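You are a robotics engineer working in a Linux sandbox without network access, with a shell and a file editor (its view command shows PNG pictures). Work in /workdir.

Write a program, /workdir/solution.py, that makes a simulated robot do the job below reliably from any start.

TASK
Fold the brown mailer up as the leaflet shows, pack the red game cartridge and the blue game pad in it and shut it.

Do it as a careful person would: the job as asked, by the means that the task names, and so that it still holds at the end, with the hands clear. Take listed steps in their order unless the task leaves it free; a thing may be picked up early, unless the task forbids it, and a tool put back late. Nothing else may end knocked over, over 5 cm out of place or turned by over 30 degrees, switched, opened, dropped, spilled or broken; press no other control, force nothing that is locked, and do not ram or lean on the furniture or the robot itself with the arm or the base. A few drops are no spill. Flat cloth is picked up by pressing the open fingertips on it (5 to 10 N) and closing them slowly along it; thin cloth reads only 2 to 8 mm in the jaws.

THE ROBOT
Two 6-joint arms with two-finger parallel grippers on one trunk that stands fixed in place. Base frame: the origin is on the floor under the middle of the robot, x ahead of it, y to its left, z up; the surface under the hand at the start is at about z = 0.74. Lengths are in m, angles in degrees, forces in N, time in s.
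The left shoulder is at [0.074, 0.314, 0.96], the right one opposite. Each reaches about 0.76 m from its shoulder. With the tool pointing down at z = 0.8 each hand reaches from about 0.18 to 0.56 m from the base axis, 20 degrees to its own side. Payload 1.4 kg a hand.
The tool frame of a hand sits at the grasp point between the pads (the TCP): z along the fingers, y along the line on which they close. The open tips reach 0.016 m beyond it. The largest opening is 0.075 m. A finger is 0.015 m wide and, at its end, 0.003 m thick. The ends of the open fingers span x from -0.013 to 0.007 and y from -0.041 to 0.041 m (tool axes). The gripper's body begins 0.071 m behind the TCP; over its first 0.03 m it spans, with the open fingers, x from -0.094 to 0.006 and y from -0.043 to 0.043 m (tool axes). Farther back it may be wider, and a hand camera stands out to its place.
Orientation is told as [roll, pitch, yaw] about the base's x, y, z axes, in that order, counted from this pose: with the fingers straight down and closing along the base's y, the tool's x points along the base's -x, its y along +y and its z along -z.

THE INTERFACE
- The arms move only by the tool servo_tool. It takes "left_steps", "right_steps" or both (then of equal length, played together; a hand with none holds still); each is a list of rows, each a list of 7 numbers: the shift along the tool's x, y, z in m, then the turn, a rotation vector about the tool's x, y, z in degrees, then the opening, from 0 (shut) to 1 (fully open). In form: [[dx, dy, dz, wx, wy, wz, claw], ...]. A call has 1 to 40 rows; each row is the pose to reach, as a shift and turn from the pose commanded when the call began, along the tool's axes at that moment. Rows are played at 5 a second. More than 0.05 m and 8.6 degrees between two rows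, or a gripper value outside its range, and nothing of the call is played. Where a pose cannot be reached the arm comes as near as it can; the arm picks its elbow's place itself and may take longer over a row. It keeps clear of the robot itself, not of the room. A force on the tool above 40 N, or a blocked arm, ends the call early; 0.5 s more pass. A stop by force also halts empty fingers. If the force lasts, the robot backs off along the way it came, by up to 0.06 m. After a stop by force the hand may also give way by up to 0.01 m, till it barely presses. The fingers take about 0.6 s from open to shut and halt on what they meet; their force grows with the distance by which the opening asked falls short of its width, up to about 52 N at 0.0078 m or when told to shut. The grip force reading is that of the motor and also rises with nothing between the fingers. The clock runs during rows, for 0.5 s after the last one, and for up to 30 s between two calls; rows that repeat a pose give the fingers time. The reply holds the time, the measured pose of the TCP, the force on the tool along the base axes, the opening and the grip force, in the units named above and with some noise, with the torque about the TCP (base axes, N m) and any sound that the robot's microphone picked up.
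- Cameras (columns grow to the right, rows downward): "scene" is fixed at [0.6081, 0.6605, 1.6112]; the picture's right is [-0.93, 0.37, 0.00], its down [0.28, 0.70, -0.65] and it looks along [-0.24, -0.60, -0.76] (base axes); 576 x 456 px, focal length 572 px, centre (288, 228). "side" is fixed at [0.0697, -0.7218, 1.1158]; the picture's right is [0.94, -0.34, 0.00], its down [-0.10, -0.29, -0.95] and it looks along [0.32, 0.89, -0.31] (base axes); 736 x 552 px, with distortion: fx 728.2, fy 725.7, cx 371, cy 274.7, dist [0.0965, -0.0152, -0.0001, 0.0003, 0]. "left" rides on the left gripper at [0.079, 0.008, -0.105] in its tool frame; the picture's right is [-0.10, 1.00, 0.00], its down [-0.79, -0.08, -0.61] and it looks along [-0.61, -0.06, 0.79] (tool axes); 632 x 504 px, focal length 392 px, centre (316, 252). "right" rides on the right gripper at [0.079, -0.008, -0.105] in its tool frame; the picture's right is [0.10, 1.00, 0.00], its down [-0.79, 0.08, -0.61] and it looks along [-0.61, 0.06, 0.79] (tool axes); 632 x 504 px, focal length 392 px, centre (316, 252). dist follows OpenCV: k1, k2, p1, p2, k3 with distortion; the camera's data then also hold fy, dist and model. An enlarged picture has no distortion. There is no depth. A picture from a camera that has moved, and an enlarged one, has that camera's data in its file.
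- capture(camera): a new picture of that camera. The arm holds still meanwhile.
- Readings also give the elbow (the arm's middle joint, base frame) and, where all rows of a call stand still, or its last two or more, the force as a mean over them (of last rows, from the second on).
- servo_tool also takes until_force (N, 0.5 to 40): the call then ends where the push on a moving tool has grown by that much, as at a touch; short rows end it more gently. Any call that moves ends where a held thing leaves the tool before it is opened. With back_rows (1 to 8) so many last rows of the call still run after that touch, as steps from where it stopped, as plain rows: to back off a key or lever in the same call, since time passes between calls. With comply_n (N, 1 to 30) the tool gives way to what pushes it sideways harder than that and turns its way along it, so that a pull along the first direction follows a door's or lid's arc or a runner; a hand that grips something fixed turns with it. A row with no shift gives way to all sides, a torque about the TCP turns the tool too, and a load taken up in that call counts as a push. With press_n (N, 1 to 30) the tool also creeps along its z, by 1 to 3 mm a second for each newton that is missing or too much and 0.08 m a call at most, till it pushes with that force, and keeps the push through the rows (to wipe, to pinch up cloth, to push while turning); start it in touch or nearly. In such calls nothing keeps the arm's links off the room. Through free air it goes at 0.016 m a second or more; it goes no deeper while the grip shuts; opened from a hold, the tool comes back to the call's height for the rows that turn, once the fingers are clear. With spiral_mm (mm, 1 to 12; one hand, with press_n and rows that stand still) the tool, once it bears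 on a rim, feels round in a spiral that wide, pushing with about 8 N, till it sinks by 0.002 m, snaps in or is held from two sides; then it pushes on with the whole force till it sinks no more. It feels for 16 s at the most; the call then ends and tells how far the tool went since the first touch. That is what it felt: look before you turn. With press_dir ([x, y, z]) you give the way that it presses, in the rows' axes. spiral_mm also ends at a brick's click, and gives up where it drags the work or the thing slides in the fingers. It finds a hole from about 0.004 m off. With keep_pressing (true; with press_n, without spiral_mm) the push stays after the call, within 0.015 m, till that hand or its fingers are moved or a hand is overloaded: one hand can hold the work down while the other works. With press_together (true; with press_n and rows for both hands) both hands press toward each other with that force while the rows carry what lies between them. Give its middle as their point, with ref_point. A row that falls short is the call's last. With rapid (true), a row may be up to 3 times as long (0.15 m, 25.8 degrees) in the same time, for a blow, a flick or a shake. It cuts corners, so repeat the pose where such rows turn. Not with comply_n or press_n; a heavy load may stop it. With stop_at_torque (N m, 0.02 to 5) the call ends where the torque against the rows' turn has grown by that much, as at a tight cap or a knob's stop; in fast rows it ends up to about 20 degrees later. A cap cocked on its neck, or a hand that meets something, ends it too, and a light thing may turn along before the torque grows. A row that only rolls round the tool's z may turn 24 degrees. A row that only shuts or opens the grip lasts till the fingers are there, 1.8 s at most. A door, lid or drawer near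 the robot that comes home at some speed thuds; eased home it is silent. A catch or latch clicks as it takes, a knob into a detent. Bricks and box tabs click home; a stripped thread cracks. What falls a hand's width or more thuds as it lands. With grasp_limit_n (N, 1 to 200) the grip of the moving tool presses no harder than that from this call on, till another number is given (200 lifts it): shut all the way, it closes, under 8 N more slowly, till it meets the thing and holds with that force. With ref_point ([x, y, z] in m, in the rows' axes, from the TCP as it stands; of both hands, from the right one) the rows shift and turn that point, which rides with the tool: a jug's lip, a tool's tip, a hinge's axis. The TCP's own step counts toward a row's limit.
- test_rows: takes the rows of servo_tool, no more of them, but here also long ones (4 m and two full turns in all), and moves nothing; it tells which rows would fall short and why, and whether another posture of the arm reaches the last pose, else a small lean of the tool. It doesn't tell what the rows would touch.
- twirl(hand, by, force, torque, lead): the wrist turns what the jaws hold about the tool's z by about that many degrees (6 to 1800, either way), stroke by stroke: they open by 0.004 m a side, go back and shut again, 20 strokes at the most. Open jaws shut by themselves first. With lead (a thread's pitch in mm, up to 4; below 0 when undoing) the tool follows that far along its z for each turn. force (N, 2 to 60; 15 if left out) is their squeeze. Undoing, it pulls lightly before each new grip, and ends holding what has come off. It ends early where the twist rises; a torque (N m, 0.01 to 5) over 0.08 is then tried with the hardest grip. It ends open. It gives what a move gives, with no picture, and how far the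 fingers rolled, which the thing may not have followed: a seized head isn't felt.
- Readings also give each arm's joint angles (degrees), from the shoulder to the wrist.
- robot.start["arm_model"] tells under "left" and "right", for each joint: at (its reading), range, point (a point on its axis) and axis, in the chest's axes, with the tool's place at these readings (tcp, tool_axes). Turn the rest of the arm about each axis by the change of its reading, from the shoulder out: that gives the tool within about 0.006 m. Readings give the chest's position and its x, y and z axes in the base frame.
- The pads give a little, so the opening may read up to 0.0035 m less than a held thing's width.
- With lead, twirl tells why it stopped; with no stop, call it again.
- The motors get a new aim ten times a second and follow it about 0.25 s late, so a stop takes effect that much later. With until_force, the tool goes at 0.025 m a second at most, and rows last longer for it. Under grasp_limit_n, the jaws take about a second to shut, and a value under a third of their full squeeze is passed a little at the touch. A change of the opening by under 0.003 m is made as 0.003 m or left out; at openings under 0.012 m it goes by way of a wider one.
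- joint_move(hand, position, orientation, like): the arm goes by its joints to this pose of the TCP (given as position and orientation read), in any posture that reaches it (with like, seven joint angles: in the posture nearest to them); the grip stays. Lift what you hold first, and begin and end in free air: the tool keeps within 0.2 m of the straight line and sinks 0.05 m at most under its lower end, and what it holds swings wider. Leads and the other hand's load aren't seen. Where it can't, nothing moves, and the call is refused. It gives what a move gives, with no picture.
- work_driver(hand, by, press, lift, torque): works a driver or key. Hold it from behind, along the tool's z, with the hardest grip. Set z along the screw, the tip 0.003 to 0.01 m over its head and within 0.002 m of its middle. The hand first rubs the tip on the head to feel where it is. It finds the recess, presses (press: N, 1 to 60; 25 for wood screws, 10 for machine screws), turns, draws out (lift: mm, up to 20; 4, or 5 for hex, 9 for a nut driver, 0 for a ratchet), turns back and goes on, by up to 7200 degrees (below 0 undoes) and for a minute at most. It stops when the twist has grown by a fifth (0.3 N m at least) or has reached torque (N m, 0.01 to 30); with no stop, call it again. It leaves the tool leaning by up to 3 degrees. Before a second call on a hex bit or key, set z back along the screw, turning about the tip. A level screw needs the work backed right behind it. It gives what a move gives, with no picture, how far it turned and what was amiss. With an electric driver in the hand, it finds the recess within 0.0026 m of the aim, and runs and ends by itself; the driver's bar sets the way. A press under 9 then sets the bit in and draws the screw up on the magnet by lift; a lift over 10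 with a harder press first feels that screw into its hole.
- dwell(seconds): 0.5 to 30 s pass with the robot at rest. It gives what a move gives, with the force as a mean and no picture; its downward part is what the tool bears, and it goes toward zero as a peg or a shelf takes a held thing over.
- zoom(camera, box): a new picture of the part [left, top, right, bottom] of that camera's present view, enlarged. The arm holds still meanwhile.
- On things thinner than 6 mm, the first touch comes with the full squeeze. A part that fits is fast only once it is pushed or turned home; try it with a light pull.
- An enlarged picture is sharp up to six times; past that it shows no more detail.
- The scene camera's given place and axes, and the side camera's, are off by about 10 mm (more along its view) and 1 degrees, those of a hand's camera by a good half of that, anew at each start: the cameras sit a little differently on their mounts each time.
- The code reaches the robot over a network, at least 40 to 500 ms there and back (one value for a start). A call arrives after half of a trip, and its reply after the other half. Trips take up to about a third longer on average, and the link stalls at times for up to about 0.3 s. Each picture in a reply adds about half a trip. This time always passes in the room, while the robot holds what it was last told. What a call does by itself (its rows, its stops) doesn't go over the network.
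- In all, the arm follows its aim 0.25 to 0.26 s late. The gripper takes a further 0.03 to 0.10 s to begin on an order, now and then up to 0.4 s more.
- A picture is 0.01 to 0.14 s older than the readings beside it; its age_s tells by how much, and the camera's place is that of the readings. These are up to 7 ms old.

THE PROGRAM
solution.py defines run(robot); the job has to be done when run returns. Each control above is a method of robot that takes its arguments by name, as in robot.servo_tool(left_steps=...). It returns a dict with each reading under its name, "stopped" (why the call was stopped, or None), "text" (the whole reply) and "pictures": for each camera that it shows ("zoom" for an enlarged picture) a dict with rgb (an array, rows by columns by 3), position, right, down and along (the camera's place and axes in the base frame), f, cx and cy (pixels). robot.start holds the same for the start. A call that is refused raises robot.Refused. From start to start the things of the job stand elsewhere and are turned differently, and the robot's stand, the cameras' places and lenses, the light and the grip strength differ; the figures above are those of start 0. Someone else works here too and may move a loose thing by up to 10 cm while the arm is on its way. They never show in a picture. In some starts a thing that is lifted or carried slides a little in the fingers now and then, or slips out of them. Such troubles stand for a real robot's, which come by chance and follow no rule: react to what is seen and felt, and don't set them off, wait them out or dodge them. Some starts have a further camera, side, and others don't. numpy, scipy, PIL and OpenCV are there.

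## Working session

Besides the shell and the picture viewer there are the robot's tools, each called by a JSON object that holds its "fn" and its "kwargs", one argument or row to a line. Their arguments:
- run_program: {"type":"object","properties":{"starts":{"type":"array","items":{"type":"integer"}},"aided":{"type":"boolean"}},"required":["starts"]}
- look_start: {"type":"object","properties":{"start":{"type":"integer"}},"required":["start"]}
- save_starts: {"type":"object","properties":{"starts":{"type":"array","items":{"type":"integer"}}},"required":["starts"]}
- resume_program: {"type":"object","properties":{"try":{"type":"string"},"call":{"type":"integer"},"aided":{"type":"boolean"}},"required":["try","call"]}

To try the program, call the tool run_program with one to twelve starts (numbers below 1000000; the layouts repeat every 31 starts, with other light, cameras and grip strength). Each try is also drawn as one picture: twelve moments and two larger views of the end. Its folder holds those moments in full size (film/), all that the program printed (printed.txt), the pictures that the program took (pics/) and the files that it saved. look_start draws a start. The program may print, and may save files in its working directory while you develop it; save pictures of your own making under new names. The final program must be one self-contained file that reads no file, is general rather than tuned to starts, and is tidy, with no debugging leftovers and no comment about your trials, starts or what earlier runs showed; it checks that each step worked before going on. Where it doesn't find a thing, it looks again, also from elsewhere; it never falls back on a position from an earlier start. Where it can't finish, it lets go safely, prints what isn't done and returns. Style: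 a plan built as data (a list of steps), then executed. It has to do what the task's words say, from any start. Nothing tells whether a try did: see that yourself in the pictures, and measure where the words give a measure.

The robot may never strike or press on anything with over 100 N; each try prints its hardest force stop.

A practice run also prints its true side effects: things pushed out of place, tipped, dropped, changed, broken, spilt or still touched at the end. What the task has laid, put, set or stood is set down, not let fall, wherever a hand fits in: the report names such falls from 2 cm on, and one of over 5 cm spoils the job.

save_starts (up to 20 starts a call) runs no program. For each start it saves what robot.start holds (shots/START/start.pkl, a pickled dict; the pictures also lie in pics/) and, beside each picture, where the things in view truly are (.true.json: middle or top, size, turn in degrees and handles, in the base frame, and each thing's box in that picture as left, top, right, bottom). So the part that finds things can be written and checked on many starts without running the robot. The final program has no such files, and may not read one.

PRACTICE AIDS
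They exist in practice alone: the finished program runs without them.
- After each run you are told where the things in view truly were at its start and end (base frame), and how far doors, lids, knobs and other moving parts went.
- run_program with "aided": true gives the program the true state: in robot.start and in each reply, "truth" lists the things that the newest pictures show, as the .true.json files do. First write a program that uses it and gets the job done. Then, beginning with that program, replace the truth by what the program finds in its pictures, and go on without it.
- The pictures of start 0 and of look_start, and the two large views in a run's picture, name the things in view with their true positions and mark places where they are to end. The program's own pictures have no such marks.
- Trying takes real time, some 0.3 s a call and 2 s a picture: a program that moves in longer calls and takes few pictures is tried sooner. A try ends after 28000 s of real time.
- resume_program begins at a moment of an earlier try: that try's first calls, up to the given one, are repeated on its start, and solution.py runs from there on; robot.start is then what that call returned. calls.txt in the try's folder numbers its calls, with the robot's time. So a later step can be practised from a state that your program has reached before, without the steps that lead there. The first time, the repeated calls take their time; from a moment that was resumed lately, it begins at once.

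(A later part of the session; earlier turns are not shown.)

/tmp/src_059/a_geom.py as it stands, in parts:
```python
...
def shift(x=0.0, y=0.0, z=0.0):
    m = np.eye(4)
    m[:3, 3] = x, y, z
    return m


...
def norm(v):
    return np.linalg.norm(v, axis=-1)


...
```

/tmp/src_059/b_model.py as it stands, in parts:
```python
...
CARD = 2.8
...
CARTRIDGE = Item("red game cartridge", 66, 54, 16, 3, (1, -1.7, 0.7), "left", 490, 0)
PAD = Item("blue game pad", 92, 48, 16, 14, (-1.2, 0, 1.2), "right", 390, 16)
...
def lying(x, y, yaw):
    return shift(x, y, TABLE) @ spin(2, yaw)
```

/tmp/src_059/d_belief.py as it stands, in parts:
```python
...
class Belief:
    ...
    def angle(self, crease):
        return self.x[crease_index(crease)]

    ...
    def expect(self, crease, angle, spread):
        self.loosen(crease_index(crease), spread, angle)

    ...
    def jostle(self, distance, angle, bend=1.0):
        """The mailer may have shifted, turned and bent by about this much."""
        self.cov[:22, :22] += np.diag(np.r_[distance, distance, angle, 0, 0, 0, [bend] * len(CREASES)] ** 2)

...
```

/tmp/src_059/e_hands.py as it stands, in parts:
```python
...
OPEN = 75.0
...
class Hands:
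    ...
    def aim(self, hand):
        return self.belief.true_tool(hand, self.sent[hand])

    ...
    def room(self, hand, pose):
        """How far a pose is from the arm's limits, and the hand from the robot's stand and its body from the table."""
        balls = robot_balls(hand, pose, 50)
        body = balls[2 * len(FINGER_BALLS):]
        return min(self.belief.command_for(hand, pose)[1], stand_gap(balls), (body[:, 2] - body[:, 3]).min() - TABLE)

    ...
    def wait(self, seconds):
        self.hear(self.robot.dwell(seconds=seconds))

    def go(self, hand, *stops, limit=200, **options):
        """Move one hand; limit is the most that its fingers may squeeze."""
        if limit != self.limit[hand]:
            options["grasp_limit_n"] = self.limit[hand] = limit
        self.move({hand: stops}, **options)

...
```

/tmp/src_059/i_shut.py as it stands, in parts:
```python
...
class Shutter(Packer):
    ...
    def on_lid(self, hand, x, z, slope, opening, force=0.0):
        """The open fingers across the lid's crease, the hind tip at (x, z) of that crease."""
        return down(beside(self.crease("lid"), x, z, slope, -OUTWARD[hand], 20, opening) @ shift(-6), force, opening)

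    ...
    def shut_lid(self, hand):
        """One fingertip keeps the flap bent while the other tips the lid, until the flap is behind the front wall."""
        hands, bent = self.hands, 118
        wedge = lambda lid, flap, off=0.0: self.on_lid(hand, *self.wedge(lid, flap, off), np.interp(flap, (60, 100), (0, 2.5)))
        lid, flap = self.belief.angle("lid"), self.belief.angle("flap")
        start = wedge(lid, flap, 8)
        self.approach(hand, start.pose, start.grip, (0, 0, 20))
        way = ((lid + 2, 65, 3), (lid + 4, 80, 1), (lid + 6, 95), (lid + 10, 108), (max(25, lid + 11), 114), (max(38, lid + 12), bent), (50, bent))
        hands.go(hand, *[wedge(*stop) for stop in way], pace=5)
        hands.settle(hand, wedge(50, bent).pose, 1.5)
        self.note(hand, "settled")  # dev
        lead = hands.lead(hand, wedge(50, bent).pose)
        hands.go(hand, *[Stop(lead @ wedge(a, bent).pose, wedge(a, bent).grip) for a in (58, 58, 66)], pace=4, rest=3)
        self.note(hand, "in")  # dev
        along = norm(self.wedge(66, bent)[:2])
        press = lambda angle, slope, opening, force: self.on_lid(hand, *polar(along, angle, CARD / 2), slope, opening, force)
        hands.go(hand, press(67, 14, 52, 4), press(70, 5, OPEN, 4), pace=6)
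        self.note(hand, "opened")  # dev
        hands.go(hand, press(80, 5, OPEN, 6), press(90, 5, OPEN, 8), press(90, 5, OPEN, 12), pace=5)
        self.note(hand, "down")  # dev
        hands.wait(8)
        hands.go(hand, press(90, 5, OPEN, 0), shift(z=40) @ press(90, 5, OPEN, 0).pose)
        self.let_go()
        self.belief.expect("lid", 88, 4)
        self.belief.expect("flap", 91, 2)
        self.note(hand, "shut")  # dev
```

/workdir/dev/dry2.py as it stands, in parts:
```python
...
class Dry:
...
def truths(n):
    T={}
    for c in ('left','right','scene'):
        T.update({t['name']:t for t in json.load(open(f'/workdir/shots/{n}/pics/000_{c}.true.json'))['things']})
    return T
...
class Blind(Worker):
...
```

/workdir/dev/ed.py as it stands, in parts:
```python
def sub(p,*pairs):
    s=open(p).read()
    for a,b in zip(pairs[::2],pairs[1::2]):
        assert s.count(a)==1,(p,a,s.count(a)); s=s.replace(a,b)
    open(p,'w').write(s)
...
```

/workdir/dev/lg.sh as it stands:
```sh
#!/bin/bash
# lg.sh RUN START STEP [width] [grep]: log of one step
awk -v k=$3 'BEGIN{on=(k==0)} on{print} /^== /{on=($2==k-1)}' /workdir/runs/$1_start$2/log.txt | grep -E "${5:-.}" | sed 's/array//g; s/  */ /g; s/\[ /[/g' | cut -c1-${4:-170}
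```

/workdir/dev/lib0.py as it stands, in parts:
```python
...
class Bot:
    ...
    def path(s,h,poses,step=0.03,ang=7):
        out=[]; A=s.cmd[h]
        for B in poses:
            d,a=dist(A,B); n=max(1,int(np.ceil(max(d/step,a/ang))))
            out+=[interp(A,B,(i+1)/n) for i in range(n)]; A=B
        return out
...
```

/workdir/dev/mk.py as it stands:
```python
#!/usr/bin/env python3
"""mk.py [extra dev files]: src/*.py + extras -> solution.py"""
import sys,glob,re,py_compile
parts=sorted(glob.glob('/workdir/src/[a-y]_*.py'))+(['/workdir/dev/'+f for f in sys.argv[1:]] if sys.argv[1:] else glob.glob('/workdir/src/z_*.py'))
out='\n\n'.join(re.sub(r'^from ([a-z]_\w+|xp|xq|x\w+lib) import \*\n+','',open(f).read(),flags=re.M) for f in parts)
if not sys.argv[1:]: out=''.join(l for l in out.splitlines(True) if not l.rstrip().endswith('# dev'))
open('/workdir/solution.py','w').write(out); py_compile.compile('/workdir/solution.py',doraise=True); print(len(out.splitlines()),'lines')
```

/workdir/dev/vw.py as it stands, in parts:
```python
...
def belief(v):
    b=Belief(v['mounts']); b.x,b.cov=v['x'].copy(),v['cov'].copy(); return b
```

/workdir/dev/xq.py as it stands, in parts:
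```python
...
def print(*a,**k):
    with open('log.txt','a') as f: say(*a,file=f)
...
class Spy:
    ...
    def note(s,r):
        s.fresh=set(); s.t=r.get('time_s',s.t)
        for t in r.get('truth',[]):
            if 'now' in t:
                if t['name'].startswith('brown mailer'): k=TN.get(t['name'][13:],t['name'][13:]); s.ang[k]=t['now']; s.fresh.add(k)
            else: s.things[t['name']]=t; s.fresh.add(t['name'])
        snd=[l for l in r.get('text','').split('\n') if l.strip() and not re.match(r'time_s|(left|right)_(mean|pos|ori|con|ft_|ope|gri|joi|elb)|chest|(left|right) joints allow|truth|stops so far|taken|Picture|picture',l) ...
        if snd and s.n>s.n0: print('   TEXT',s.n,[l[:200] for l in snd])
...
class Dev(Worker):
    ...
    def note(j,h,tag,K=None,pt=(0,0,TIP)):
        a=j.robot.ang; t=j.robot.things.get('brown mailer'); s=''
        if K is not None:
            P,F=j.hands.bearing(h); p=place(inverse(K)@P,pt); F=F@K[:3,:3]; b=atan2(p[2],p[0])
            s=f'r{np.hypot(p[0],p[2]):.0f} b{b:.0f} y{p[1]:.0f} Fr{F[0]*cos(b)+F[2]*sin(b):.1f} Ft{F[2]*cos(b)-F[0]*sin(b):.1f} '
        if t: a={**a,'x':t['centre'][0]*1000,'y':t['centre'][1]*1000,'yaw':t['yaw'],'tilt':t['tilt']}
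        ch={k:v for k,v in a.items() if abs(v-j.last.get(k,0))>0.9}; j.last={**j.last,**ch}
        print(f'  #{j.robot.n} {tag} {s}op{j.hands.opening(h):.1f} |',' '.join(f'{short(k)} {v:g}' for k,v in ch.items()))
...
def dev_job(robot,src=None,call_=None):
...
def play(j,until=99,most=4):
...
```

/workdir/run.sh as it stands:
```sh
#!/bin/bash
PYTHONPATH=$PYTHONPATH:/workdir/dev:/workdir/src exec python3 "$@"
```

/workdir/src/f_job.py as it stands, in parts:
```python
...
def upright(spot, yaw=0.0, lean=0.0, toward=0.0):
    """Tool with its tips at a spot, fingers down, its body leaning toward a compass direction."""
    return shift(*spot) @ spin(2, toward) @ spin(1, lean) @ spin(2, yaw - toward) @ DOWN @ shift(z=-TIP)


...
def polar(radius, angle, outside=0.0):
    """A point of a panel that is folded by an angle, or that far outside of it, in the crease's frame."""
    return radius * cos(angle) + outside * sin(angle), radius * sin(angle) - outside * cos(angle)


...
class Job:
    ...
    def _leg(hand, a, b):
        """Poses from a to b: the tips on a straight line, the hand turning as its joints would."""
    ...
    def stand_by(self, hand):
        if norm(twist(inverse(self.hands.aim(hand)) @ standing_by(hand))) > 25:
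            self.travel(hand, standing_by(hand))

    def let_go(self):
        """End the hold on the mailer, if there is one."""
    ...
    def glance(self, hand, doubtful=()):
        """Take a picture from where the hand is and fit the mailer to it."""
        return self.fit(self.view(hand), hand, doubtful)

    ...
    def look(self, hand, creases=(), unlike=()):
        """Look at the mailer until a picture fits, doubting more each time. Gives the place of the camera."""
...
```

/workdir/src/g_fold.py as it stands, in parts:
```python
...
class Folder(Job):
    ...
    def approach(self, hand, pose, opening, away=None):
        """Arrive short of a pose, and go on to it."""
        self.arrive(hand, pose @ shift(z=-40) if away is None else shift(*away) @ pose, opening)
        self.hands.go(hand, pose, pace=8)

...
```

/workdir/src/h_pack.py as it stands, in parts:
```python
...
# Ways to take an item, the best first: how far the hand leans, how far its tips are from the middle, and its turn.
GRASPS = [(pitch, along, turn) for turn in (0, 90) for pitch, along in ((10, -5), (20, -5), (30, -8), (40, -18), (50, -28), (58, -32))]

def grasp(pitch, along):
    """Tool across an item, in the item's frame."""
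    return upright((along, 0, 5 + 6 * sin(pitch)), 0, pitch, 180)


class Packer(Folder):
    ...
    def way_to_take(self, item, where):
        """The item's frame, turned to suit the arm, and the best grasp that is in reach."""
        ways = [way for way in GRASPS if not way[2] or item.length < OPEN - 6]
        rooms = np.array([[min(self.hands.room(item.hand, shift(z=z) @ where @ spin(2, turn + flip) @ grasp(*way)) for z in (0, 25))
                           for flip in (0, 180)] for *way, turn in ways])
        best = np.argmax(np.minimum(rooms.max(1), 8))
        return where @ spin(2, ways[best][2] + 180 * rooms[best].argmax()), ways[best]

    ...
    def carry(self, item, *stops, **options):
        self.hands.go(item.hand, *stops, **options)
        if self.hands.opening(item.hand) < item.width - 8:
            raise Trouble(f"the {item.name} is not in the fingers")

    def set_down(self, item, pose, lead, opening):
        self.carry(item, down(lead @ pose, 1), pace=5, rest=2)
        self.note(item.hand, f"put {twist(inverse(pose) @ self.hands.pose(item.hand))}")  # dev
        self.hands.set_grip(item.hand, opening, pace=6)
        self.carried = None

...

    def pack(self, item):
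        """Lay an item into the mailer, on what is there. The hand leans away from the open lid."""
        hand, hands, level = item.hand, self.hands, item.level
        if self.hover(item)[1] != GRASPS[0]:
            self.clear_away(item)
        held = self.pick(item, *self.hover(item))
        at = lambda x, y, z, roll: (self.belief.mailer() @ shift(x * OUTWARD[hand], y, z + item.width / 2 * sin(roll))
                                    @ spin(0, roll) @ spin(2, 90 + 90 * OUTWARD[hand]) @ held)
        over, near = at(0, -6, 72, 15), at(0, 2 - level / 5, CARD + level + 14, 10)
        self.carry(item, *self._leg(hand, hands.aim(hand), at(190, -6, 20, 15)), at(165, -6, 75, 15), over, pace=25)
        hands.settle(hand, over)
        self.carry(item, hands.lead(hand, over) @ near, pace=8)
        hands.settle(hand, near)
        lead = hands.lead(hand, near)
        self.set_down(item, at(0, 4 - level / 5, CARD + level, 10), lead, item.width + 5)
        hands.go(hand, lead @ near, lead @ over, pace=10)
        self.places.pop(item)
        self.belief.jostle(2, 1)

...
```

```bash
cd /workdir && ls runs/062_start104 runs/062_start104/pics | head -70; cat dev/mont.py; cat > dev/w14.py <<'E'
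from dry2 import *
j=Blind(Dry(11))
where=lying(755,-227,17)
for pitch in (30,40,45,50,53,56):
    print(pitch,[ (a,round(min(j.hands.room('right',shift(z=z)@where@grasp(pitch,a)) for z in (0,25)),1)) for a in (-5,-10,-15,-20,-28)])
for pitch in (30,40,45,50,53,56):
    print('top',pitch,[ (a,round(min(j.hands.room('right',shift(z=z)@where@upright((a,0,18),0,pitch,180)) for z in (0,25)),1)) for a in (-5,-15,-25,-35)])
for n in range(31):
    T=truths(n); out=[]
    for i in (CARTRIDGE,PAD):
        if i.name in T:
            w=lying(T[i.name]['centre'][0]*1000,T[i.name]['centre'][1]*1000,T[i.name]['yaw']+90); out.append((i.name[:3],w[:2,3].round(),j.way_to_take(i,w)[1]))
    if any(o[2]!=GRASPS[0] for o in out): print(n,out)
E
./run.sh dev/w14.py; for s in 114 135 124; do grep -B6 -A3 "not in the fingers" runs/062_start$s/log.txt | sed 's/array//g; s/  */ /g' | cut -c1-150; echo; done
```

```text
runs/062_start104:
calls.txt
ck19.pkl
ck36.pkl
film
film.png
log.txt
pics
printed.txt
see011.json
see013.json
see016.json
see018.json
see049.json
see057.json
solution.py
view004.pkl
view006.pkl
view009.pkl
view011.pkl
view013.pkl
view016.pkl
view018.pkl
view020.pkl
view022.pkl
view024.pkl
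view035.pkl
view037.pkl
view039.pkl
view041.pkl
view049.pkl
view052.pkl
view054.pkl
view057.pkl
view060.pkl

runs/062_start104/pics:
000_left.json
000_left.png
000_right.json
000_right.png
000_scene.json
000_scene.png
000_side.json
000_side.png
005_left.json
005_left.png
007_right.json
007_right.png
011_scene.json
011_scene.png
014_left.json
014_left.png
016_left.json
016_left.png
020_right.json
020_right.png
023_right.json
023_right.png
025_scene.json
025_scene.png
027_left.json
027_left.png
030_left.json
030_left.png
043_left.json
043_left.png
046_scene.json
046_scene.png
048_right.json
import sys,glob
from PIL import Image, ImageDraw
def mont(files,out,cols=3,W=480,crop=None):
    ims=[Image.open(f).convert('RGB') for f in files]
    if crop: ims=[im.crop(crop) for im in ims]
    H=max(int(W*im.height/im.width) for im in ims)
    M=Image.new('RGB',(W*cols,H*((len(ims)+cols-1)//cols)))
    for i,(im,f) in enumerate(zip(ims,files)):
        t=im.resize((W,int(W*im.height/im.width)),Image.LANCZOS); ImageDraw.Draw(t).text((3,3),f.split('/')[-1][:-4],fill=(255,255,0))
        M.paste(t,((i%cols)*W,(i//cols)*H))
    M.save(out)
if __name__=='__main__':
    mont(sys.argv[3:],'/workdir/pics/m.png',int(sys.argv[1]),int(sys.argv[2]))
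30 [(-5, np.float64(-72.2)), (-10, np.float64(-67.3)), (-15, np.float64(-62.5)), (-20, np.float64(-57.6)), (-28, np.float64(-49.9))]
40 [(-5, np.float64(-30.6)), (-10, np.float64(-25.7)), (-15, np.float64(-20.9)), (-20, np.float64(-16.0)), (-28, np.float64(-8.2))]
45 [(-5, np.float64(-11.1)), (-10, np.float64(-6.3)), (-15, np.float64(-1.4)), (-20, np.float64(3.1)), (-28, np.float64(10.6))]
50 [(-5, np.float64(6.6)), (-10, np.float64(11.3)), (-15, np.float64(11.9)), (-20, np.float64(11.9)), (-28, np.float64(11.9))]
53 [(-5, np.float64(3.8)), (-10, np.float64(3.8)), (-15, np.float64(3.8)), (-20, np.float64(3.8)), (-28, np.float64(3.8))]
56 [(-5, np.float64(-4.4)), (-10, np.float64(-4.4)), (-15, np.float64(-4.4)), (-20, np.float64(-4.4)), (-28, np.float64(-4.4))]
top 30 [(-5, np.float64(-73.3)), (-15, np.float64(-63.6)), (-25, np.float64(-53.9)), (-35, np.float64(-44.2))]
top 40 [(-5, np.float64(-31.3)), (-15, np.float64(-21.6)), (-25, np.float64(-11.9)), (-35, np.float64(-2.2))]
top 45 [(-5, np.float64(-11.7)), (-15, np.float64(-2.0)), (-25, np.float64(7.3)), (-35, np.float64(16.7))]
top 50 [(-5, np.float64(6.3)), (-15, np.float64(15.7)), (-25, np.float64(20.3)), (-35, np.float64(20.3))]
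top 53 [(-5, np.float64(12.0)), (-15, np.float64(12.0)), (-25, np.float64(12.0)), (-35, np.float64(12.0))]
top 56 [(-5, np.float64(3.6)), (-15, np.float64(3.6)), (-25, np.float64(3.6)), (-35, np.float64(3.6))]
11 [('red', array([653., 237.]), (30, -8, 90)), ('blu', array([ 764., -232.]), (50, -28, 0))]
14 [('red', array([561., 222.]), (10, -5, 0)), ('blu', array([ 631., -135.]), (30, -8, 0))]
26 [('red', array([409., 370.]), (10, -5, 0)), ('blu', array([ 581., -120.]), (20, -5, 0))]
== 0 find the mailer ck19 t=46 cpu=6 [489. -10. 168.] edge 228.0
 item#20 scene red [ 0.9 -0.6] [292.5 321.5] err [-30.5 9.5 -0.2]
 item#22 left red [ 0.4 -0.4] [338. 296.6] err [ 15. -15.4 -2.7]
 item#24 left red [ 0.5 -0.3] [339.1 296.2] err [ 16.1 -15.8 -3.2]
 #28 picked [-0.2 0.1 1.4 0.2 0.1 -0.1] op52.9 | x 489 y -10 yaw 168
 TEXT 30 ['stopped in row 4 (left hand): the held thing left the tool; the commanded pose is now the measured one']
clear the cartridge away: the red game cartridge is not in the fingers
 see#35 l q0.96 d[0.2 1.5 0.1] e[ 2. -21.5 -2.6]
 item#37 left red [ 0.5 -0.4] [341.7 302.8] err [ 16.7 -15.2 -2.6]
 #41 picked [-0.5 0.1 1.2 0.1 0.1 0.1] op52.9 | 
--
 #370 packed 6463 of 6463 area 3698.4485562953164 op73.9 | Rwaltop 89 fro 89.1 x 391 yaw -81
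== 16 pack the cartridge ck370 t=842 cpu=53 [391. 15. -81.] fla 36 Rfroear 89 Rinnwal 90 Rwaltop 89 Routwal 90 fro 89 Rbacear 89 bac 89 Lbacear 89? Lo
 item#373 right blu [0.6 0.3] [ 438.5 -380.3] err [-19.5 -24.3 -3.5]
 item#375 right blu [0.6 0.3] [ 438.9 -379.4] err [-19.1 -23.4 -3.2]
 #381 picked [ 0.7 0. 0.7 -0.1 0.2 -0. ] op47.0 | 
 TEXT 382 ['stopped in row 3 (right hand): the held thing left the tool; the commanded pose is now the measured one']
pack the pad: the blue game pad is not in the fingers
 see#387 r q1.0 d[-0.5 -0.5 -0.1] e[ 1.6 -18.5 -3.4] Lwaltop 89>89~3.1(83.1)! Linnwal 89>90~3.0(96.1)!
 #387 packed 3958 of 3958 area 1505.2636649558306 op74.8 | 
 see#391 l q1.0 d[-0.1 -0. 0. ] e[ 1.5 -18.5 -3.4] Lwaltop 89>88~3.0(83.1)! Linnwal 90>90~2.8(96.1)!

 #372 packed 2967 of 2967 area 2249.83160308632 op72.6 | lid -1.4 x 432 y 3 yaw -85 til 0
== 16 pack the cartridge ck372 t=792 cpu=57 [432. 3. -85.] fla 29 Rinnwal 86 Rwaltop 93 Routwal 90 Rfroear 89 Rbacear 89? Lbacear 89? bac 89 Loutwal 9
 item#375 right blu [0.5 0.6] [ 539.5 -338.9] err [-0.5 3.1 -0.2]
 item#377 right blu [0.6 0.6] [ 539.3 -339. ] err [-0.7 3. -0.3]
 #382 picked [ 1.5 0.1 2. -0.1 0.4 0.3] op47.2 | 
 TEXT 384 ['stopped in row 20 (right hand): the held thing left the tool; the commanded pose is now the measured one']
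pack the pad: the blue game pad is not in the fingers
 see#389 r q0.97 d[-1.6 -0.6 1.5] e[-3.5 1.7 0.4]
 #389 packed 3871 of 3871 area 1511.000080016725 op74.9 | 
 see#393 l qNone d[0. 0. 0.] e[-3.5 1.7 0.4]

 #338 pressed op0.0 | Linnwal 91.9 Lwaltop 87.4
 see#342 l q1.0 d[-0. -0.2 0.1] e[-9.9 4.5 0.6] Rwaltop 90>90~2.2(94.7)! Loutwal 90>90~0.4(89.5)
== 15 fold the left side ck342 t=712 cpu=55 [405. -2. -87.] Rinnwal 86 Rwaltop 95 Routwal 90 Rfroear 89 Rbacear 89 fro 90 bac 89? Linnwal 92 Lwaltop 8
 item#350 left red [ 0.6 -0.1] [454.6 377.7] err [-14.4 4.7 1.1]
 item#352 left red [ 0.5 -0.2] [455.2 376.6] err [-13.8 3.6 -0.2]
 #357 picked [ 1.4 -0.6 1.3 -0. 0.2 0.1] op0.0 | Rwaltop 93.5 y -1
pack the cartridge: the red game cartridge is not in the fingers
 see#361 l q0.98 d[-1.3 -2. -0.1] e[-11.1 1.6 0.6]
 #361 packed 0 of 0 area False op75.1 | 
 see#364 r q1.0 d[ 0.1 -0.1 0. ] e[-11. 1.4 0.6]
```

```bash
cd /workdir && dev/lg.sh 062 141 16 170; echo; dev/lg.sh 062 128 6; echo; dev/lg.sh 062 143 21
```

```text
 item#330 left red [0.4 -0.2] [407.8 407.9] err [6.8 -7.1 -0.8]
 item#332 left red [0.5 -0.2] [409. 406.] err [8. -9. -0.4]
 #337 picked [-0.2 0.4 1.2 -0. -0. 0.1] op52.8 | Rwaltop 93.1 Routwal 89.5 y 12
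 #347 put [-1.5 0.9 -7.9 -0.1 -0.2 -0.3] op52.5 | Lwaltop 86.5 Linnwal 92.8 x 444 y -105 yaw -63
 see#351 l q0.03 d[0. 0. 0.] e[-51.2 108.7 -20.7]
 see#351 l q0.94 d[-2.9 -0.6 -1.2] e[-1.2 -10.3 -1.5]
 #351 packed 1 of 3238 area False op72.6 | x 445 y -104 yaw -64
 see#354 r q0.88 d[0.2 0.4 0.1] e[-0.9 -9.9 -1.4]
 #354 packed 0 of 297 area False op72.9 | 
pack the cartridge: the red game cartridge is not in the mailer
 see#357 l q0.98 d[1.5 0.9 0.1] e[0.5 -9. -1.3]
 #357 packed 4 of 606 area 3.6161509342491627e-06 op72.6 | 
 see#360 r q0.91 d[-1. -0.2 -0. ] e[-0.4 -9.2 -1.3]
 #360 packed 0 of 308 area False op72.9 | 
 see#363 r q0.97 d[-0.9 -1.1 -0.3] e[-1.4 -10.3 -1.6]
 see#371 r q0.83 d[5.5 -0.1 0.2] e[-0.9 -10.3 -0.7]
 item#373 scene red None None 
 item#375 left red None None 
 item#377 left red [0.5 0.1] [376.8 126. ] err [1.8 -9. -0.4]
 item#379 left red [0.3 0.3] [377.9 128.3] err [2.9 -6.7 -0.7]
 item#381 left red [0.3 0.3] [378. 128.5] err [3. -6.5 -0.7]
 #386 picked [1.4 -1.4 2.2 0.4 0.1 0.1] op52.8 | bac 89.7 lid 1.5 x 397 y 5 yaw -90
 #396 put [-7. 5.2 -6.7 -1. -1.5 0.1] op52.8 | lid -2.6 x 394 y 4 yaw -88 til 1
 see#400 l q1.0 d[-2.3 -5.9 1.1] e[-1.3 -4.3 -1.7] POSE!
 #400 packed 2750 of 2752 area 3730.761165540067 op73.9 | lid -1.3 fro 89.5 y 5 yaw -87 til 0
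== 16 pack the cartridge ck400 t=838 cpu=64 [394. 5. -87.] Rbacear 89? Rinnwal 86 Rwaltop 93 Routwal 90? Rfroear 89? bac 89 fro 90 fla 30 Lbacear 89 Loutwal 90 Lfroear 89

bend the front wall upright: the right hand cannot reach [357. 83. 826.]
 see#135 r q1.0 d[0.6 0.4 0.4] e[-3.3 -5.4 -0.3] fro 62>62~0.7(62.7) Rfroear 0>-1~0.9(0.0) Lfroear 0>-0~1.3(-0.0)
 see#137 r q0.96 d[-0.2 -0.1 -0.1] e[-3.5 -5.5 -0.4] fro 62>63~0.5(62.7) Rfroear -1>-1~1.3(0.0) Lfroear -0>-0~1.0(-0.0)
 see#139 r q1.0 d[-0.4 0.9 -0. ] e[-3.9 -4.5 -0.5]
 #146 held r35 b154 y1 Fr-4.7 Ft10.5 op2.2 | Routwal -1.4 Rfroear -46.3 fro 153.1 Lfroear -46.3 x 397 y 4 yaw -178
 see#152 r q0.96 d[1.2 -1.5 -0.2] e[-3.7 -5.1 -0.6] fro 90>90~0.5(89.8) Rfroear -15>-22~1.3(-24.1) Lfroear -15>-23~0.9(-24.1)
== 6 bend the front wall upright ck152 t=332 cpu=23 [399. 8. -179.] Rfroear -24 fro 90 fla 27? Lfroear -24 

 see#449 r q0.65 d[0. 0. 0.] e[17.5 2.6 1.1]
 see#451 r q0.95 d[0.9 0.2 -0.2] e[18.4 2.8 0.9]
shut the lid: no free way for the right hand
 see#454 r q0.72 d[-1. -1.9 0.1] e[17.4 0.9 1. ] lid -1>-1~1.2(-0.5)
 see#456 r q0.99 d[1. 0.3 0. ] e[18.3 1.2 1.1] lid -1>-2~1.0(-0.5)
 see#462 l q1.0 d[-0.2 0.7 0. ] e[18.1 1.9 1.1]
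 see#471 l q0.96 d[0.1 -1.4 -0.1] e[19.2 2.2 0.6]
 see#476 r q0.88 d[0.3 -0.8 0.2] e[19.6 1.4 0.9]
 #480 backs [-0.3 56. 35.6] op0.0 | x 370 y 4 yaw -91
 see#483 l q1.0 d[-1.3 0.5 -0.3] e[19.3 2. 0.5]
 #487 settled op36.1 | Lwin 96.8 lid 49.4 fla 120 bac 91.3 x 371
 #488 in op42.4 | lid 74.8 fla 102.1 fro 90
 #489 opened op74.8 | lid 76.1 fla 100.9 x 370 y 5
 #490 down op74.8 | lid 91.5 fla 88 fro 89.1
 #494 shut op74.8 | 
 see#496 l q1.0 d[-0. 0.7 0.1] e[19.3 1.6 0.7] lid 88>92~0.6(91.5) Lwaltop 88>88~2.9(93.3)!
== 21 shut the lid ck496 t=1140 cpu=91 [370. 5. -91.] Lwin 97 lid 92 fla 88? Lbacear 89 Lfroear 89? bac 91 fro 89? Loutwal 90? Lwaltop 93 Rwin 97 Linnwal 86 Rbacear 89 Rf
```

```bash
cd /workdir && cp -r src /tmp/src_062 && python3 - <<'E'
import sys; sys.path.insert(0,'dev')
from ed import *
sub('src/h_pack.py','(30, -8), (40, -18), (50, -28), (58, -32))]','(30, -8), (40, -8), (50, -8), (51, -18))]',
'''        over, near = at(0, -6, 72, 15), at(0, 2 - level / 5, CARD + level + 14, 10)
        self.carry(item, *self._leg(hand, hands.aim(hand), at(190, -6, 20, 15)), at(165, -6, 75, 15), over, pace=25)
''','''        taken_at = hands.aim(hand)
        for stops in ([*self._leg(hand, taken_at, at(190, -6, 20, 15)), at(165, -6, 75, 15)], [at(0, -6, 72, 15)]):
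            self.carry(item, *stops, pace=25)
            if self.has_moved(hand):
                self.carry(item, *self._leg(hand, hands.aim(hand), shift(z=55) @ taken_at), taken_at, pace=25)
                self.set_down(item, shift(z=-20) @ taken_at, np.eye(4), OPEN)
                self.stand_by(hand)
                self.look(hand)
                raise Shifted
        over, near = at(0, -6, 72, 15), at(0, 2 - level / 5, CARD + level + 14, 10)
''','''    def pack(self, item):
''','''    def has_moved(self, hand):
        """Whether a glance shows that the mailer is far from where it was."""
        was = self.belief.x[:3].copy()
        self.belief.jostle(1.5, 0.5, 0.5)
        quality = self.glance(hand)
        return (quality is not None and quality < 0.4) or norm((self.belief.x[:3] - was) * (1, 1, 2)) > 20

    def pack(self, item):
''')
E
grep -E "^== (15|20)" runs/062_start125/log.txt runs/062_start141/log.txt | cut -c1-110; cat dev/y5.py | head -20
```

```text
runs/062_start125/log.txt:== 15 fold the left side ck328 t=693 cpu=49 [387.   1. -85.] Lbacear 89? Lwaltop 87 
runs/062_start125/log.txt:== 20 bend the flap in ck436 t=908 cpu=62 [385.   1. -85.] Lbacear 89 Lwaltop 87 Lin
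runs/062_start141/log.txt:== 15 fold the left side ck322 t=678 cpu=53 [393.  11. -84.] Rbacear 90 Rinnwal 86 R
runs/062_start141/log.txt:== 20 bend the flap in ck488 t=1009 cpu=73 [395.   5. -88.] Rbacear 89? Rinnwal 87? 
from xq import *
def run(robot):
    j=dev_job(robot); j.teach=False; j.patience=3; play(j,4); hands=j.hands
    V=[('front',s,P,0,((1,8,12),)) for s,P in ((75,7),(78,7),(81,7),(84,7),(75,5),(78,5),(81,5),(84,5),(78,9))]
    V+=[('front',79,7,0,((1,8,16),(22,),(28,),(34,))),('flap',79,6,0.3,((1,8,16),(22,),(28,),(34,)))]
    for name,slope,P,G,lifts in V:
        if name=='flap': j.stand_by(OTHER[j.hold.hand]); j.let_go()
        for _ in range(4):
            try:
                j.leeway=3
                if not j.hold: (ON_BASE if name=='front' else ON_LID)(j)
                hand,(holder,held,weight,_)=OTHER[j.hold.hand],j.hold
                crease,opening,edge=j.crease(name,-35*np.sign(cos(j.heading()))*(name=='front')),30,57 if name=='front' else FLAP-1
                camera=j.near_side(crease); tip=(0,camera*opening/2,TIP)
                at=lambda x,z,a=0: beside(crease,x,z,slope+G*a,camera,0,opening)
                force=lambda x,z: crease[:3,:3]@(x,0,z)
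                brace=lambda a:[Stop(held,None,force(a,-weight))]
                j.approach(hand,at(edge+13,10),opening,(0,0,6))
                print('VAR',name[:2],slope,P)
                hands.move({hand:[at(edge+11,3),Stop(at(edge+5,-1),None,force(0,-2)),Stop(at(edge,-1),None,force(-2,-5)),Stop(at(edge,-1),None,force(-P,-5))],holder:brace(0.6*P)},pace=7,rest=0)
```

```bash
cd /workdir && cat > dev/y6.py <<'E'
from xq import *
def run(robot):
    j=dev_job(robot,'062_start125',328); j.teach=False
    real=j.has_moved; n=[0]
    def fake(hand):
        n[0]+=1; r=real(hand); print('  has_moved',r); return r or n[0]==2
    j.has_moved=fake
    play(j,18)
E
python3 dev/mk.py xq.py y6.py
```

```text
2135 lines
```

{"fn": "resume_program", "kwargs": {
  "try": "062_start125",
  "call": 328,
  "aided": true
}}

```text
start 125: the program ran to its end; ended at 839 s after 84 calls; force stops 0; side effects: none; picture: runs/063_start125/film.png
truly, at the start (base frame, m): brown mailer middle [0.4, 0.013, 0.741], turned -31.0 degrees; red game cartridge middle [0.45, 0.408, 0.748], turned -113.0 degrees; brown mailer inside top [0.402, 0.016, 0.743], turned -31.0 degrees; blue game pad middle [0.408, -0.226, 0.748], turned 160.0 degrees; brown mailer left back ear middle [0.352, 0.13, 0.741], turned to 0.0 degrees (shut 90.0, open 0.0); brown mailer left wall top middle [0.275, 0.086, 0.741], turned to -0.0 degrees (shut 90.0, open 0.0); brown mailer left inner wall middle [0.248, 0.102, 0.741], turned to -0.0 degrees (shut 90.0, open 0.0); brown mailer left outer wall middle [0.303, 0.07, 0.741], turned to -0.0 degrees (shut 90.0, open 0.0); brown mailer left lid wing middle [0.398, 0.193, 0.741], turned to 0.0 degrees (shut 90.0, open 0.0); brown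 mailer left front ear middle [0.274, -0.002, 0.741], turned to -0.0 degrees (shut 90.0, open 0.0); brown mailer back wall middle [0.44, 0.08, 0.741], turned to -0.0 degrees (shut 90.0, open 0.0); brown mailer lid middle [0.478, 0.146, 0.741], turned to -0.0 degrees (shut 90.0, open 0.0); brown mailer front wall middle [0.36, -0.054, 0.741], turned to 0.0 degrees (shut 90.0, open 0.0); brown mailer tuck flap middle [0.515, 0.208, 0.741], turned to -0.0 degrees (shut 90.0, open 0.0); brown mailer right back ear middle [0.526, 0.027, 0.741], turned to 0.0 degrees (shut 90.0, open 0.0); brown mailer right lid wing middle [0.558, 0.098, 0.741], turned to 0.0 degrees (shut 90.0, open 0.0)
truly, at the end (base frame, m): brown mailer middle [0.378, 0.012, 0.741], turned -89.0 degrees; red game cartridge middle [0.387, 0.004, 0.751], turned -179.0 degrees; brown mailer inside top [0.382, 0.012, 0.743], turned -89.0 degrees; blue game pad middle [0.376, 0.014, 0.767], turned -175.0 degrees; brown mailer lid middle [0.429, 0.013, 0.847], turned to -0.7 degrees (shut 90.0, open 0.0); brown mailer front wall middle [0.329, 0.011, 0.77], turned to 89.3 degrees (shut 90.0, open 0.0); brown mailer tuck flap middle [0.417, 0.013, 0.916], turned to 31.9 degrees (shut 90.0, open 0.0); brown mailer right wall top middle [0.38, -0.068, 0.799], turned to 92.9 degrees (shut 90.0, open 0.0); brown mailer left wall top middle [0.377, 0.092, 0.8], turned to 87.0 degrees (shut 90.0, open 0.0); brown mailer right front ear middle [0.352, -0.068, 0.769], turned to 89.4 degrees (shut 90.0, open 0.0); brown mailer right inner wall middle [0.38, -0.064, 0.771], turned to 86.4 degrees (shut 90.0, open 0.0); brown mailer back wall middle [0.428, 0.013, 0.771], turned to 89.3 degrees (shut 90.0, open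 0.0); brown mailer right outer wall middle [0.38, -0.071, 0.771], turned to 89.5 degrees (shut 90.0, open 0.0); brown mailer left inner wall middle [0.377, 0.089, 0.772], turned to 92.3 degrees (shut 90.0, open 0.0); brown mailer right lid wing middle [0.431, -0.08, 0.847], turned to 0.2 degrees (shut 90.0, open 0.0); brown mailer left front ear middle [0.349, 0.092, 0.769], turned to 89.4 degrees (shut 90.0, open 0.0)
truly, parts that move: brown mailer left back ear turns from 90 (shut) to 0 (open) degrees: 0 at the start, -10.9 to 144.8 on the way, 89.4 at the end; brown mailer left wall top turns from 90 (shut) to 0 (open) degrees: -0 at the start, -0.1 to 99.2 on the way, 87 at the end; brown mailer left inner wall turns from 90 (shut) to 0 (open) degrees: -0 at the start, -0.1 to 105.7 on the way, 92.3 at the end; brown mailer left outer wall turns from 90 (shut) to 0 (open) degrees: -0 at the start, -0 to 90.4 on the way, 89.5 at the end; brown mailer left lid wing turns from 90 (shut) to 0 (open) degrees: 0 at the start, -0.1 to 1.5 on the way, 0.6 at the end; brown mailer left front ear turns from 90 (shut) to 0 (open) degrees: -0 at the start, -46.6 to 153.9 on the way, 89.4 at the end; brown mailer back wall turns from 90 (shut) to 0 (open) degrees: -0 at the start, -0.1 to 128.8 on the way, 89.3 at the end; brown mailer lid turns from 90 (shut) to 0 (open) degrees: -0 at the start, -1.5 to 12.5 on the way, -0.7 at the end
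ok 18
```

```bash
cd /workdir; cat runs/063_start125/log.txt | sed 's/array//g; s/  */ /g' | cut -c1-170; ls runs/063_start125/pics/*.png | tail -30 | xargs -n1 basename | tr '\n' ' '
```

```text
 item#335 left red [ 0.5 -0.1] [461.1 405. ] err [11.1 -3. -1.4]
 item#337 left red [ 0.5 -0.1] [461.9 402.8] err [11.9 -5.2 -1. ]
 #341 picked [ 0.6 -0.8 0.4 -0.1 -0.2 -0.1] op53.0 | Lbacear 89.4 Lwaltop 87.1 Linnwal 92.2 Loutwal 89.5 Lfroear 89.4 bac 89.4 fro 90.3 fla 31.2 Rbacear 89.4 Rfroear 89.4
 see#344 l q0.98 d[-0.9 -0.4 -0.2] e[ 7.3 -3.3 -1.2]
 has_moved False
 see#346 l q0.91 d[-0.2 -0.5 0.1] e[ 7.1 -3.9 -1.1]
 has_moved False
 #348 put [ 0.8 -0.9 0.1 -0.1 0.1 0. ] op53.0 | x 417 y 42 yaw -90
 see#352 l q0.0 d[0. 0. 0.] e[-22.9 -43.9 3.9]
 see#352 l q1.0 d[-2.1 -3. 0. ] e[ 7.3 -5. -0.8]
 shifted
 see#355 l q0.98 d[ 0.4 -0.6 -0.1] e[ 7.7 -5.6 -0.9]
 see#364 l q0.98 d[1.3 0.6 0.2] e[ 6.6 -4.2 -1.4]
 item#366 left red [ 0.4 -0. ] [459.7 400.8] err [10.7 -4.2 -0.6]
 item#368 left red [ 0.4 -0.2] [459.4 401. ] err [10.4 -4. -1.4]
 #374 picked [-0.2 -0.3 -0.3 0.1 0.3 0.2] op52.9 | fla 29.6 x 385 y 12 yaw -88
 see#377 l q0.98 d[ 0.2 -0.1 -0. ] e[ 6.8 -4.3 -1.5]
 has_moved False
 see#379 l q0.86 d[0.2 0.1 0. ] e[ 7. -4.2 -1.4]
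 has_moved False
 #382 put [-5.7 4.2 -3.8 -1.4 -1. -0.2] op52.9 | lid -1.3 x 384 til 1
 see#386 l q1.0 d[-3.3 1.4 1. ] e[ 6.7 -3.8 -1.5]
 #386 packed 6446 of 6446 area 3716.5709627078277 op72.5 | fla 32 x 382 y 13 yaw -87 til 0
== 16 pack the cartridge ck386 t=794 cpu=8 [382. 13. -87.] Lbacear 89? Lwaltop 87 Linnwal 92? Loutwal 90? Lfroear 89? bac 89 fro 90 fla 32 Rbacear 89 Rfroear 89 Routwal 9
 item#389 right blu [0.6 0.1] [ 418. -341.7] err [ 0. -6.7 -1.7]
 item#391 right blu [0.7 0.1] [ 418.3 -341.6] err [ 0.3 -6.6 -1.9]
 #396 picked [-0.4 0.1 0.8 -0.1 0.3 0.2] op47.1 | 
 see#399 r q1.0 d[-0.1 -0.4 0.1] e[ 6.6 -4.3 -1.3]
 has_moved False
 see#401 r q1.0 d[-0.1 -0.3 0. ] e[ 6.5 -4.5 -1.3]
 has_moved False
 #408 put [ 2.1 3. 0.4 -0.9 -0.1 -0. ] op47.1 | 
 see#412 r q1.0 d[-2.8 -0.8 -1.3] e[ 7.7 -4.3 -0.6]
 #412 packed 15573 of 15573 area 4604.875121106089 op73.2 | fro 89.3 x 378 y 12 yaw -89
== 17 pack the pad ck412 t=838 cpu=10 [378. 12. -89.] Lbacear 89? Lwaltop 87 Linnwal 92 Loutwal 90? Lfroear 89 bac 89 fro 89 fla 32 Rbacear 89? Rfroear 89 Routwal 90 Rwal
END ok 18 [378. 12. -89.] Lbacear 89? Lwaltop 87 Linnwal 92 Loutwal 90? Lfroear 89 bac 89 fro 89 fla 32 Rbacear 89? Rfroear 89 Routwal 90 Rwaltop 93 Rinnwal 86
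376_left.png 383_left.png 385_left.png 393_left.png 395_left.png 401_left.png 404_left.png 414_left.png 416_left.png 418_left.png 427_left.png 429_left.png 436_left.png 440_right.png 442_right.png 450_right.png 452_right.png 463_right.png 
```

```bash
cd /workdir && for s in 135 114 143 144 120 128 117 124 125 126; do echo -n "$s: "; for k in 16 17; do dev/lg.sh 062 $s $k 110 " put " | tail -1 | tr '\n' ' '; done; echo; done; python3 dev/mont.py 4 400 runs/063_start125/pics/{393_left,395_left,427_left,429_left,436_left,450_right,452_right,463_right}.png
```

```text
135:  #368 put [-6.6 5. -5.5 -0.9 -1.4 0.1] op52.8 | yaw -86 til 1  #433 put [1.2 2.4 1.2 -0.5 0.2 0.2] op46.9 |  
114:  #366 put [-5.9 4.2 -2.4 -0.9 -1.1 0. ] op52.9 | x 393 y 15  #420 put [1.3 2.6 0.5 -0.7 0.4 -0.3] op47.0 |  
143:  #349 put [-5.3 5.3 -4.3 -0.9 -1.3 0. ] op52.9 | y -6 til 1  #373 put [0.2 0.8 0.4 0.1 -0.1 0. ] op47.0 |  
144:  #365 put [-6.8 5. -5.1 -1. -1.5 -0.1] op52.8 | til 1  #385 put [0.9 2.7 0.6 -1. 0.2 0.1] op46.9 |  
120:  #373 put [-7.4 6.3 -4.5 -1.4 -1.8 0. ] op53.1 | lid -1.5 yaw -87 til 1  #395 put [1.9 3.7 -0. -0.6 0.5 -0. ] op47.0 |  
128:  #380 put [-6. 4. -2.6 -1. -1. -0.2] op52.9 | til 1  #400 put [0.9 3.5 0.2 -0.7 0.2 -0.2] op47.0 |  
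117:  #374 put [-6.2 4.7 -5.3 -0.7 -1.1 0.1] op52.9 | lid -1.7 x 403 yaw -84 til 1  #397 put [1.5 1.1 -0. -0.6 0.1 0.1] op47.0 |  
124:  #383 put [-3.5 2.5 -5.4 -0.6 -0.5 0. ] op52.9 | x 403 yaw -86 til 1  #403 put [2.6 3.7 0.8 -0.9 0.1 -0.2] op47.0 |  
125:  #353 put [-6.4 4.8 -3.6 -0.7 -1.3 -0.2] op53.0 | til 1  #372 put [0.8 1. 0.5 -0.4 0.5 0.1] op47.0 |  
126:  #389 put [-7.2 5.5 -3. -0.9 -1.4 0.3] op52.9 | til 1  #409 put [0.1 1.6 1.1 -0.5 -0.1 0.1] op47.0 |  
```

View /workdir/pics/m.png

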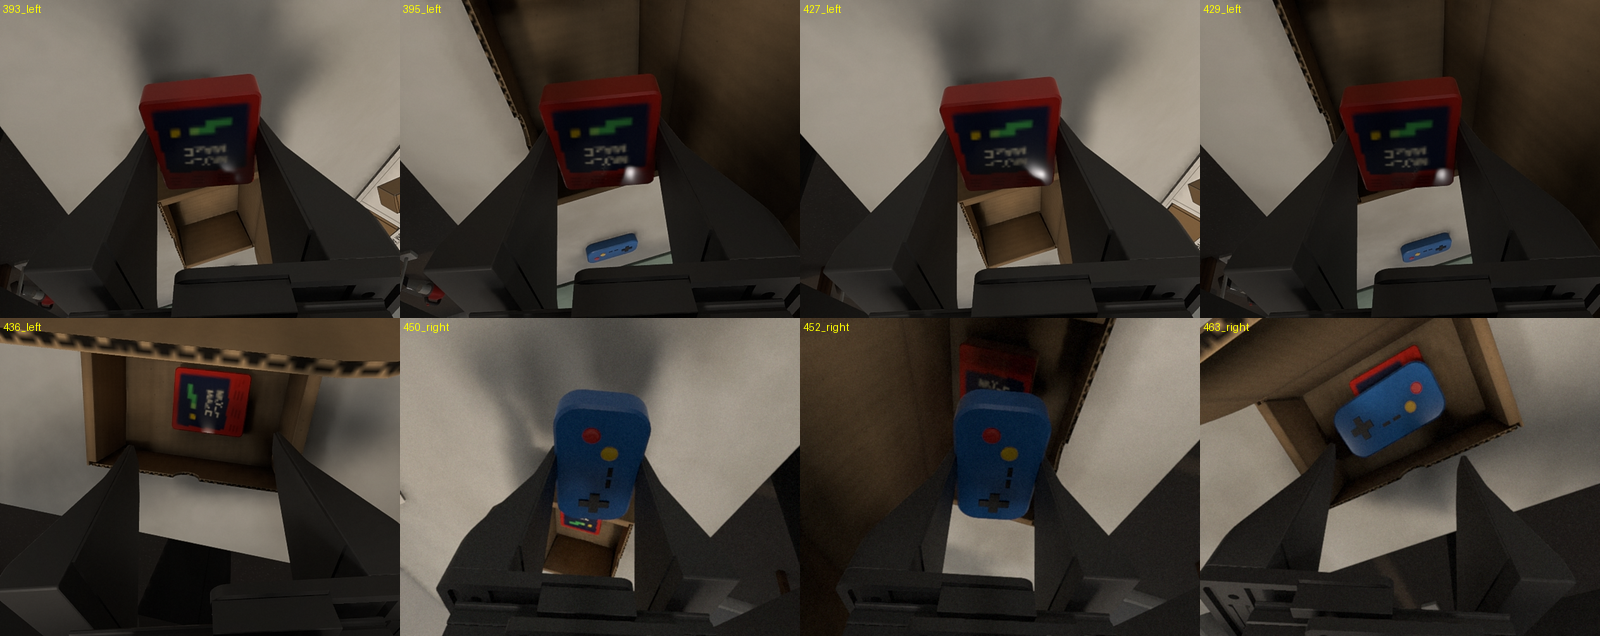

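```bash
cd /workdir && python3 - <<'E'
import sys; sys.path.insert(0,'dev')
from ed import *
sub('src/i_shut.py','''        self.approach(hand, start.pose, start.grip, (0, 0, 20))
        way = ((lid + 2, 65, 3), (lid + 4, 80, 1), (lid + 6, 95), (lid + 10, 108), (max(25, lid + 11), 114), (max(38, lid + 12), bent), (50, bent))
''','''        self.approach(hand, start.pose, start.grip, (0, 0, 20))
        lid = min(lid, 30)
        way = ((lid + 2, 65, 3), (lid + 4, 80, 1), (lid + 6, 95), (lid + 10, 108), (max(25, lid + 11), 114), (max(38, lid + 12), bent), (50, bent))
''')
E
cat > dev/y6.py <<'E'
from xq import *
def run(robot):
    j=dev_job(robot,'062_start125',436); j.teach=False
    real=j.shut_lid; n=[0]
    def bad(hand):
        n[0]+=1
        if n[0]>1: return real(hand)
        hands=j.hands
        press = lambda angle, slope, opening, force: j.on_lid(hand, *polar(60, angle, CARD / 2), slope, opening, force)
        wedge = lambda lid, flap, off=0.0: j.on_lid(hand, *j.wedge(lid, flap, off))
        start=wedge(j.belief.angle('lid'),j.belief.angle('flap'),8)
        j.leeway=9; j.approach(hand,start.pose,start.grip,(0,0,20))
        hands.go(hand,press(5,10,OPEN,0),press(30,5,OPEN,0),press(50,5,OPEN,1),press(70,5,OPEN,2),press(80, 5, OPEN, 6), press(90, 5, OPEN, 8), press(90, 5, OPEN, 12), pace=6)
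        j.note(hand,'bad down'); hands.wait(8)
        hands.go(hand, press(90, 5, OPEN, 0), shift(z=40) @ press(90, 5, OPEN, 0).pose)
        j.let_go(); j.belief.expect("lid", 88, 4); j.belief.expect("flap", 91, 2); j.note(hand,'bad')
    j.shut_lid=bad
    play(j)
E
python3 dev/mk.py xq.py y6.py
```

```text
2146 lines
```

{"fn": "resume_program", "kwargs": {
  "try": "062_start125",
  "call": 436,
  "aided": true
}}

```text
start 125: the program ran to its end; ended at 1134 s after 93 calls; force stops 0; side effects: none; picture: runs/064_start125/film.png
truly, at the start (base frame, m): brown mailer middle [0.4, 0.013, 0.741], turned -31.0 degrees; red game cartridge middle [0.45, 0.408, 0.748], turned -113.0 degrees; brown mailer inside top [0.402, 0.016, 0.743], turned -31.0 degrees; blue game pad middle [0.408, -0.226, 0.748], turned 160.0 degrees; brown mailer left back ear middle [0.352, 0.13, 0.741], turned to 0.0 degrees (shut 90.0, open 0.0); brown mailer left wall top middle [0.275, 0.086, 0.741], turned to -0.0 degrees (shut 90.0, open 0.0); brown mailer left inner wall middle [0.248, 0.102, 0.741], turned to -0.0 degrees (shut 90.0, open 0.0); brown mailer left outer wall middle [0.303, 0.07, 0.741], turned to -0.0 degrees (shut 90.0, open 0.0); brown mailer left lid wing middle [0.398, 0.193, 0.741], turned to 0.0 degrees (shut 90.0, open 0.0); brown mailer left front ear middle [0.274, -0.002, 0.741], turned to -0.0 degrees (shut 90.0, open 0.0); brown mailer back wall middle [0.44, 0.08, 0.741], turned to -0.0 degrees (shut 90.0, open 0.0); brown mailer lid middle [0.478, 0.146, 0.741], turned to -0.0 degrees (shut 90.0, open 0.0); brown mailer front wall middle [0.36, -0.054, 0.741], turned to 0.0 degrees (shut 90.0, open 0.0); brown mailer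 tuck flap middle [0.515, 0.208, 0.741], turned to -0.0 degrees (shut 90.0, open 0.0); brown mailer right back ear middle [0.526, 0.027, 0.741], turned to 0.0 degrees (shut 90.0, open 0.0); brown mailer right lid wing middle [0.558, 0.098, 0.741], turned to 0.0 degrees (shut 90.0, open 0.0)
truly, at the end (base frame, m): brown mailer middle [0.386, 0.014, 0.741], turned -89.0 degrees; red game cartridge middle [0.396, 0.011, 0.751], turned -176.0 degrees; blue game pad middle [0.387, 0.022, 0.767], turned -176.0 degrees; brown mailer left wall top middle [0.385, 0.094, 0.8], turned to 86.6 degrees (shut 90.0, open 0.0); brown mailer left outer wall middle [0.385, 0.097, 0.771], turned to 89.5 degrees (shut 90.0, open 0.0); brown mailer left inner wall middle [0.385, 0.09, 0.772], turned to 92.7 degrees (shut 90.0, open 0.0); brown mailer right wall top middle [0.388, -0.066, 0.799], turned to 91.7 degrees (shut 90.0, open 0.0); brown mailer left lid wing middle [0.387, 0.083, 0.776], turned to 98.6 degrees (shut 90.0, open 0.0); brown mailer right outer wall middle [0.388, -0.07, 0.771], turned to 89.5 degrees (shut 90.0, open 0.0); brown mailer right inner wall middle [0.388, -0.063, 0.771], turned to 87.6 degrees (shut 90.0, open 0.0); brown mailer right lid wing middle [0.389, -0.057, 0.776], turned to 93.4 degrees (shut 90.0, open 0.0); brown mailer lid middle [0.387, 0.014, 0.797], turned to 91.5 degrees (shut 90.0, open 0.0); brown mailer front wall middle [0.337, 0.013, 0.77], turned to 89.1 degrees (shut 90.0, open 0.0); brown mailer tuck flap middle [0.34, 0.013, 0.769], turned to 88.1 degrees (shut 90.0, open 0.0); brown mailer back wall middle [0.435, 0.015, 0.771], turned to 91.3 degrees (shut 90.0, open 0.0)
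truly, parts that move: brown mailer left back ear turns from 90 (shut) to 0 (open) degrees: 0 at the start, 0 to 89.4 on the way, 89.4 at the end; brown mailer left wall top turns from 90 (shut) to 0 (open) degrees: -0 at the start, -0 to 87.1 on the way, 86.6 at the end; brown mailer left inner wall turns from 90 (shut) to 0 (open) degrees: -0 at the start, -0 to 92.7 on the way, 92.7 at the end; brown mailer left outer wall turns from 90 (shut) to 0 (open) degrees: -0 at the start, -0 to 89.5 on the way, 89.5 at the end; brown mailer left lid wing turns from 90 (shut) to 0 (open) degrees: 0 at the start, 0 to 167.2 on the way, 98.6 at the end; brown mailer left front ear turns from 90 (shut) to 0 (open) degrees: -0 at the start, -0 to 89.4 on the way, 89.4 at the end; brown mailer back wall turns from 90 (shut) to 0 (open) degrees: -0 at the start, -0 to 91.3 on the way, 91.3 at the end; brown mailer lid turns from 90 (shut) to 0 (open) degrees: -0 at the start, -6.8 to 91.5 on the way, 91.5 at the end
ok 22
```

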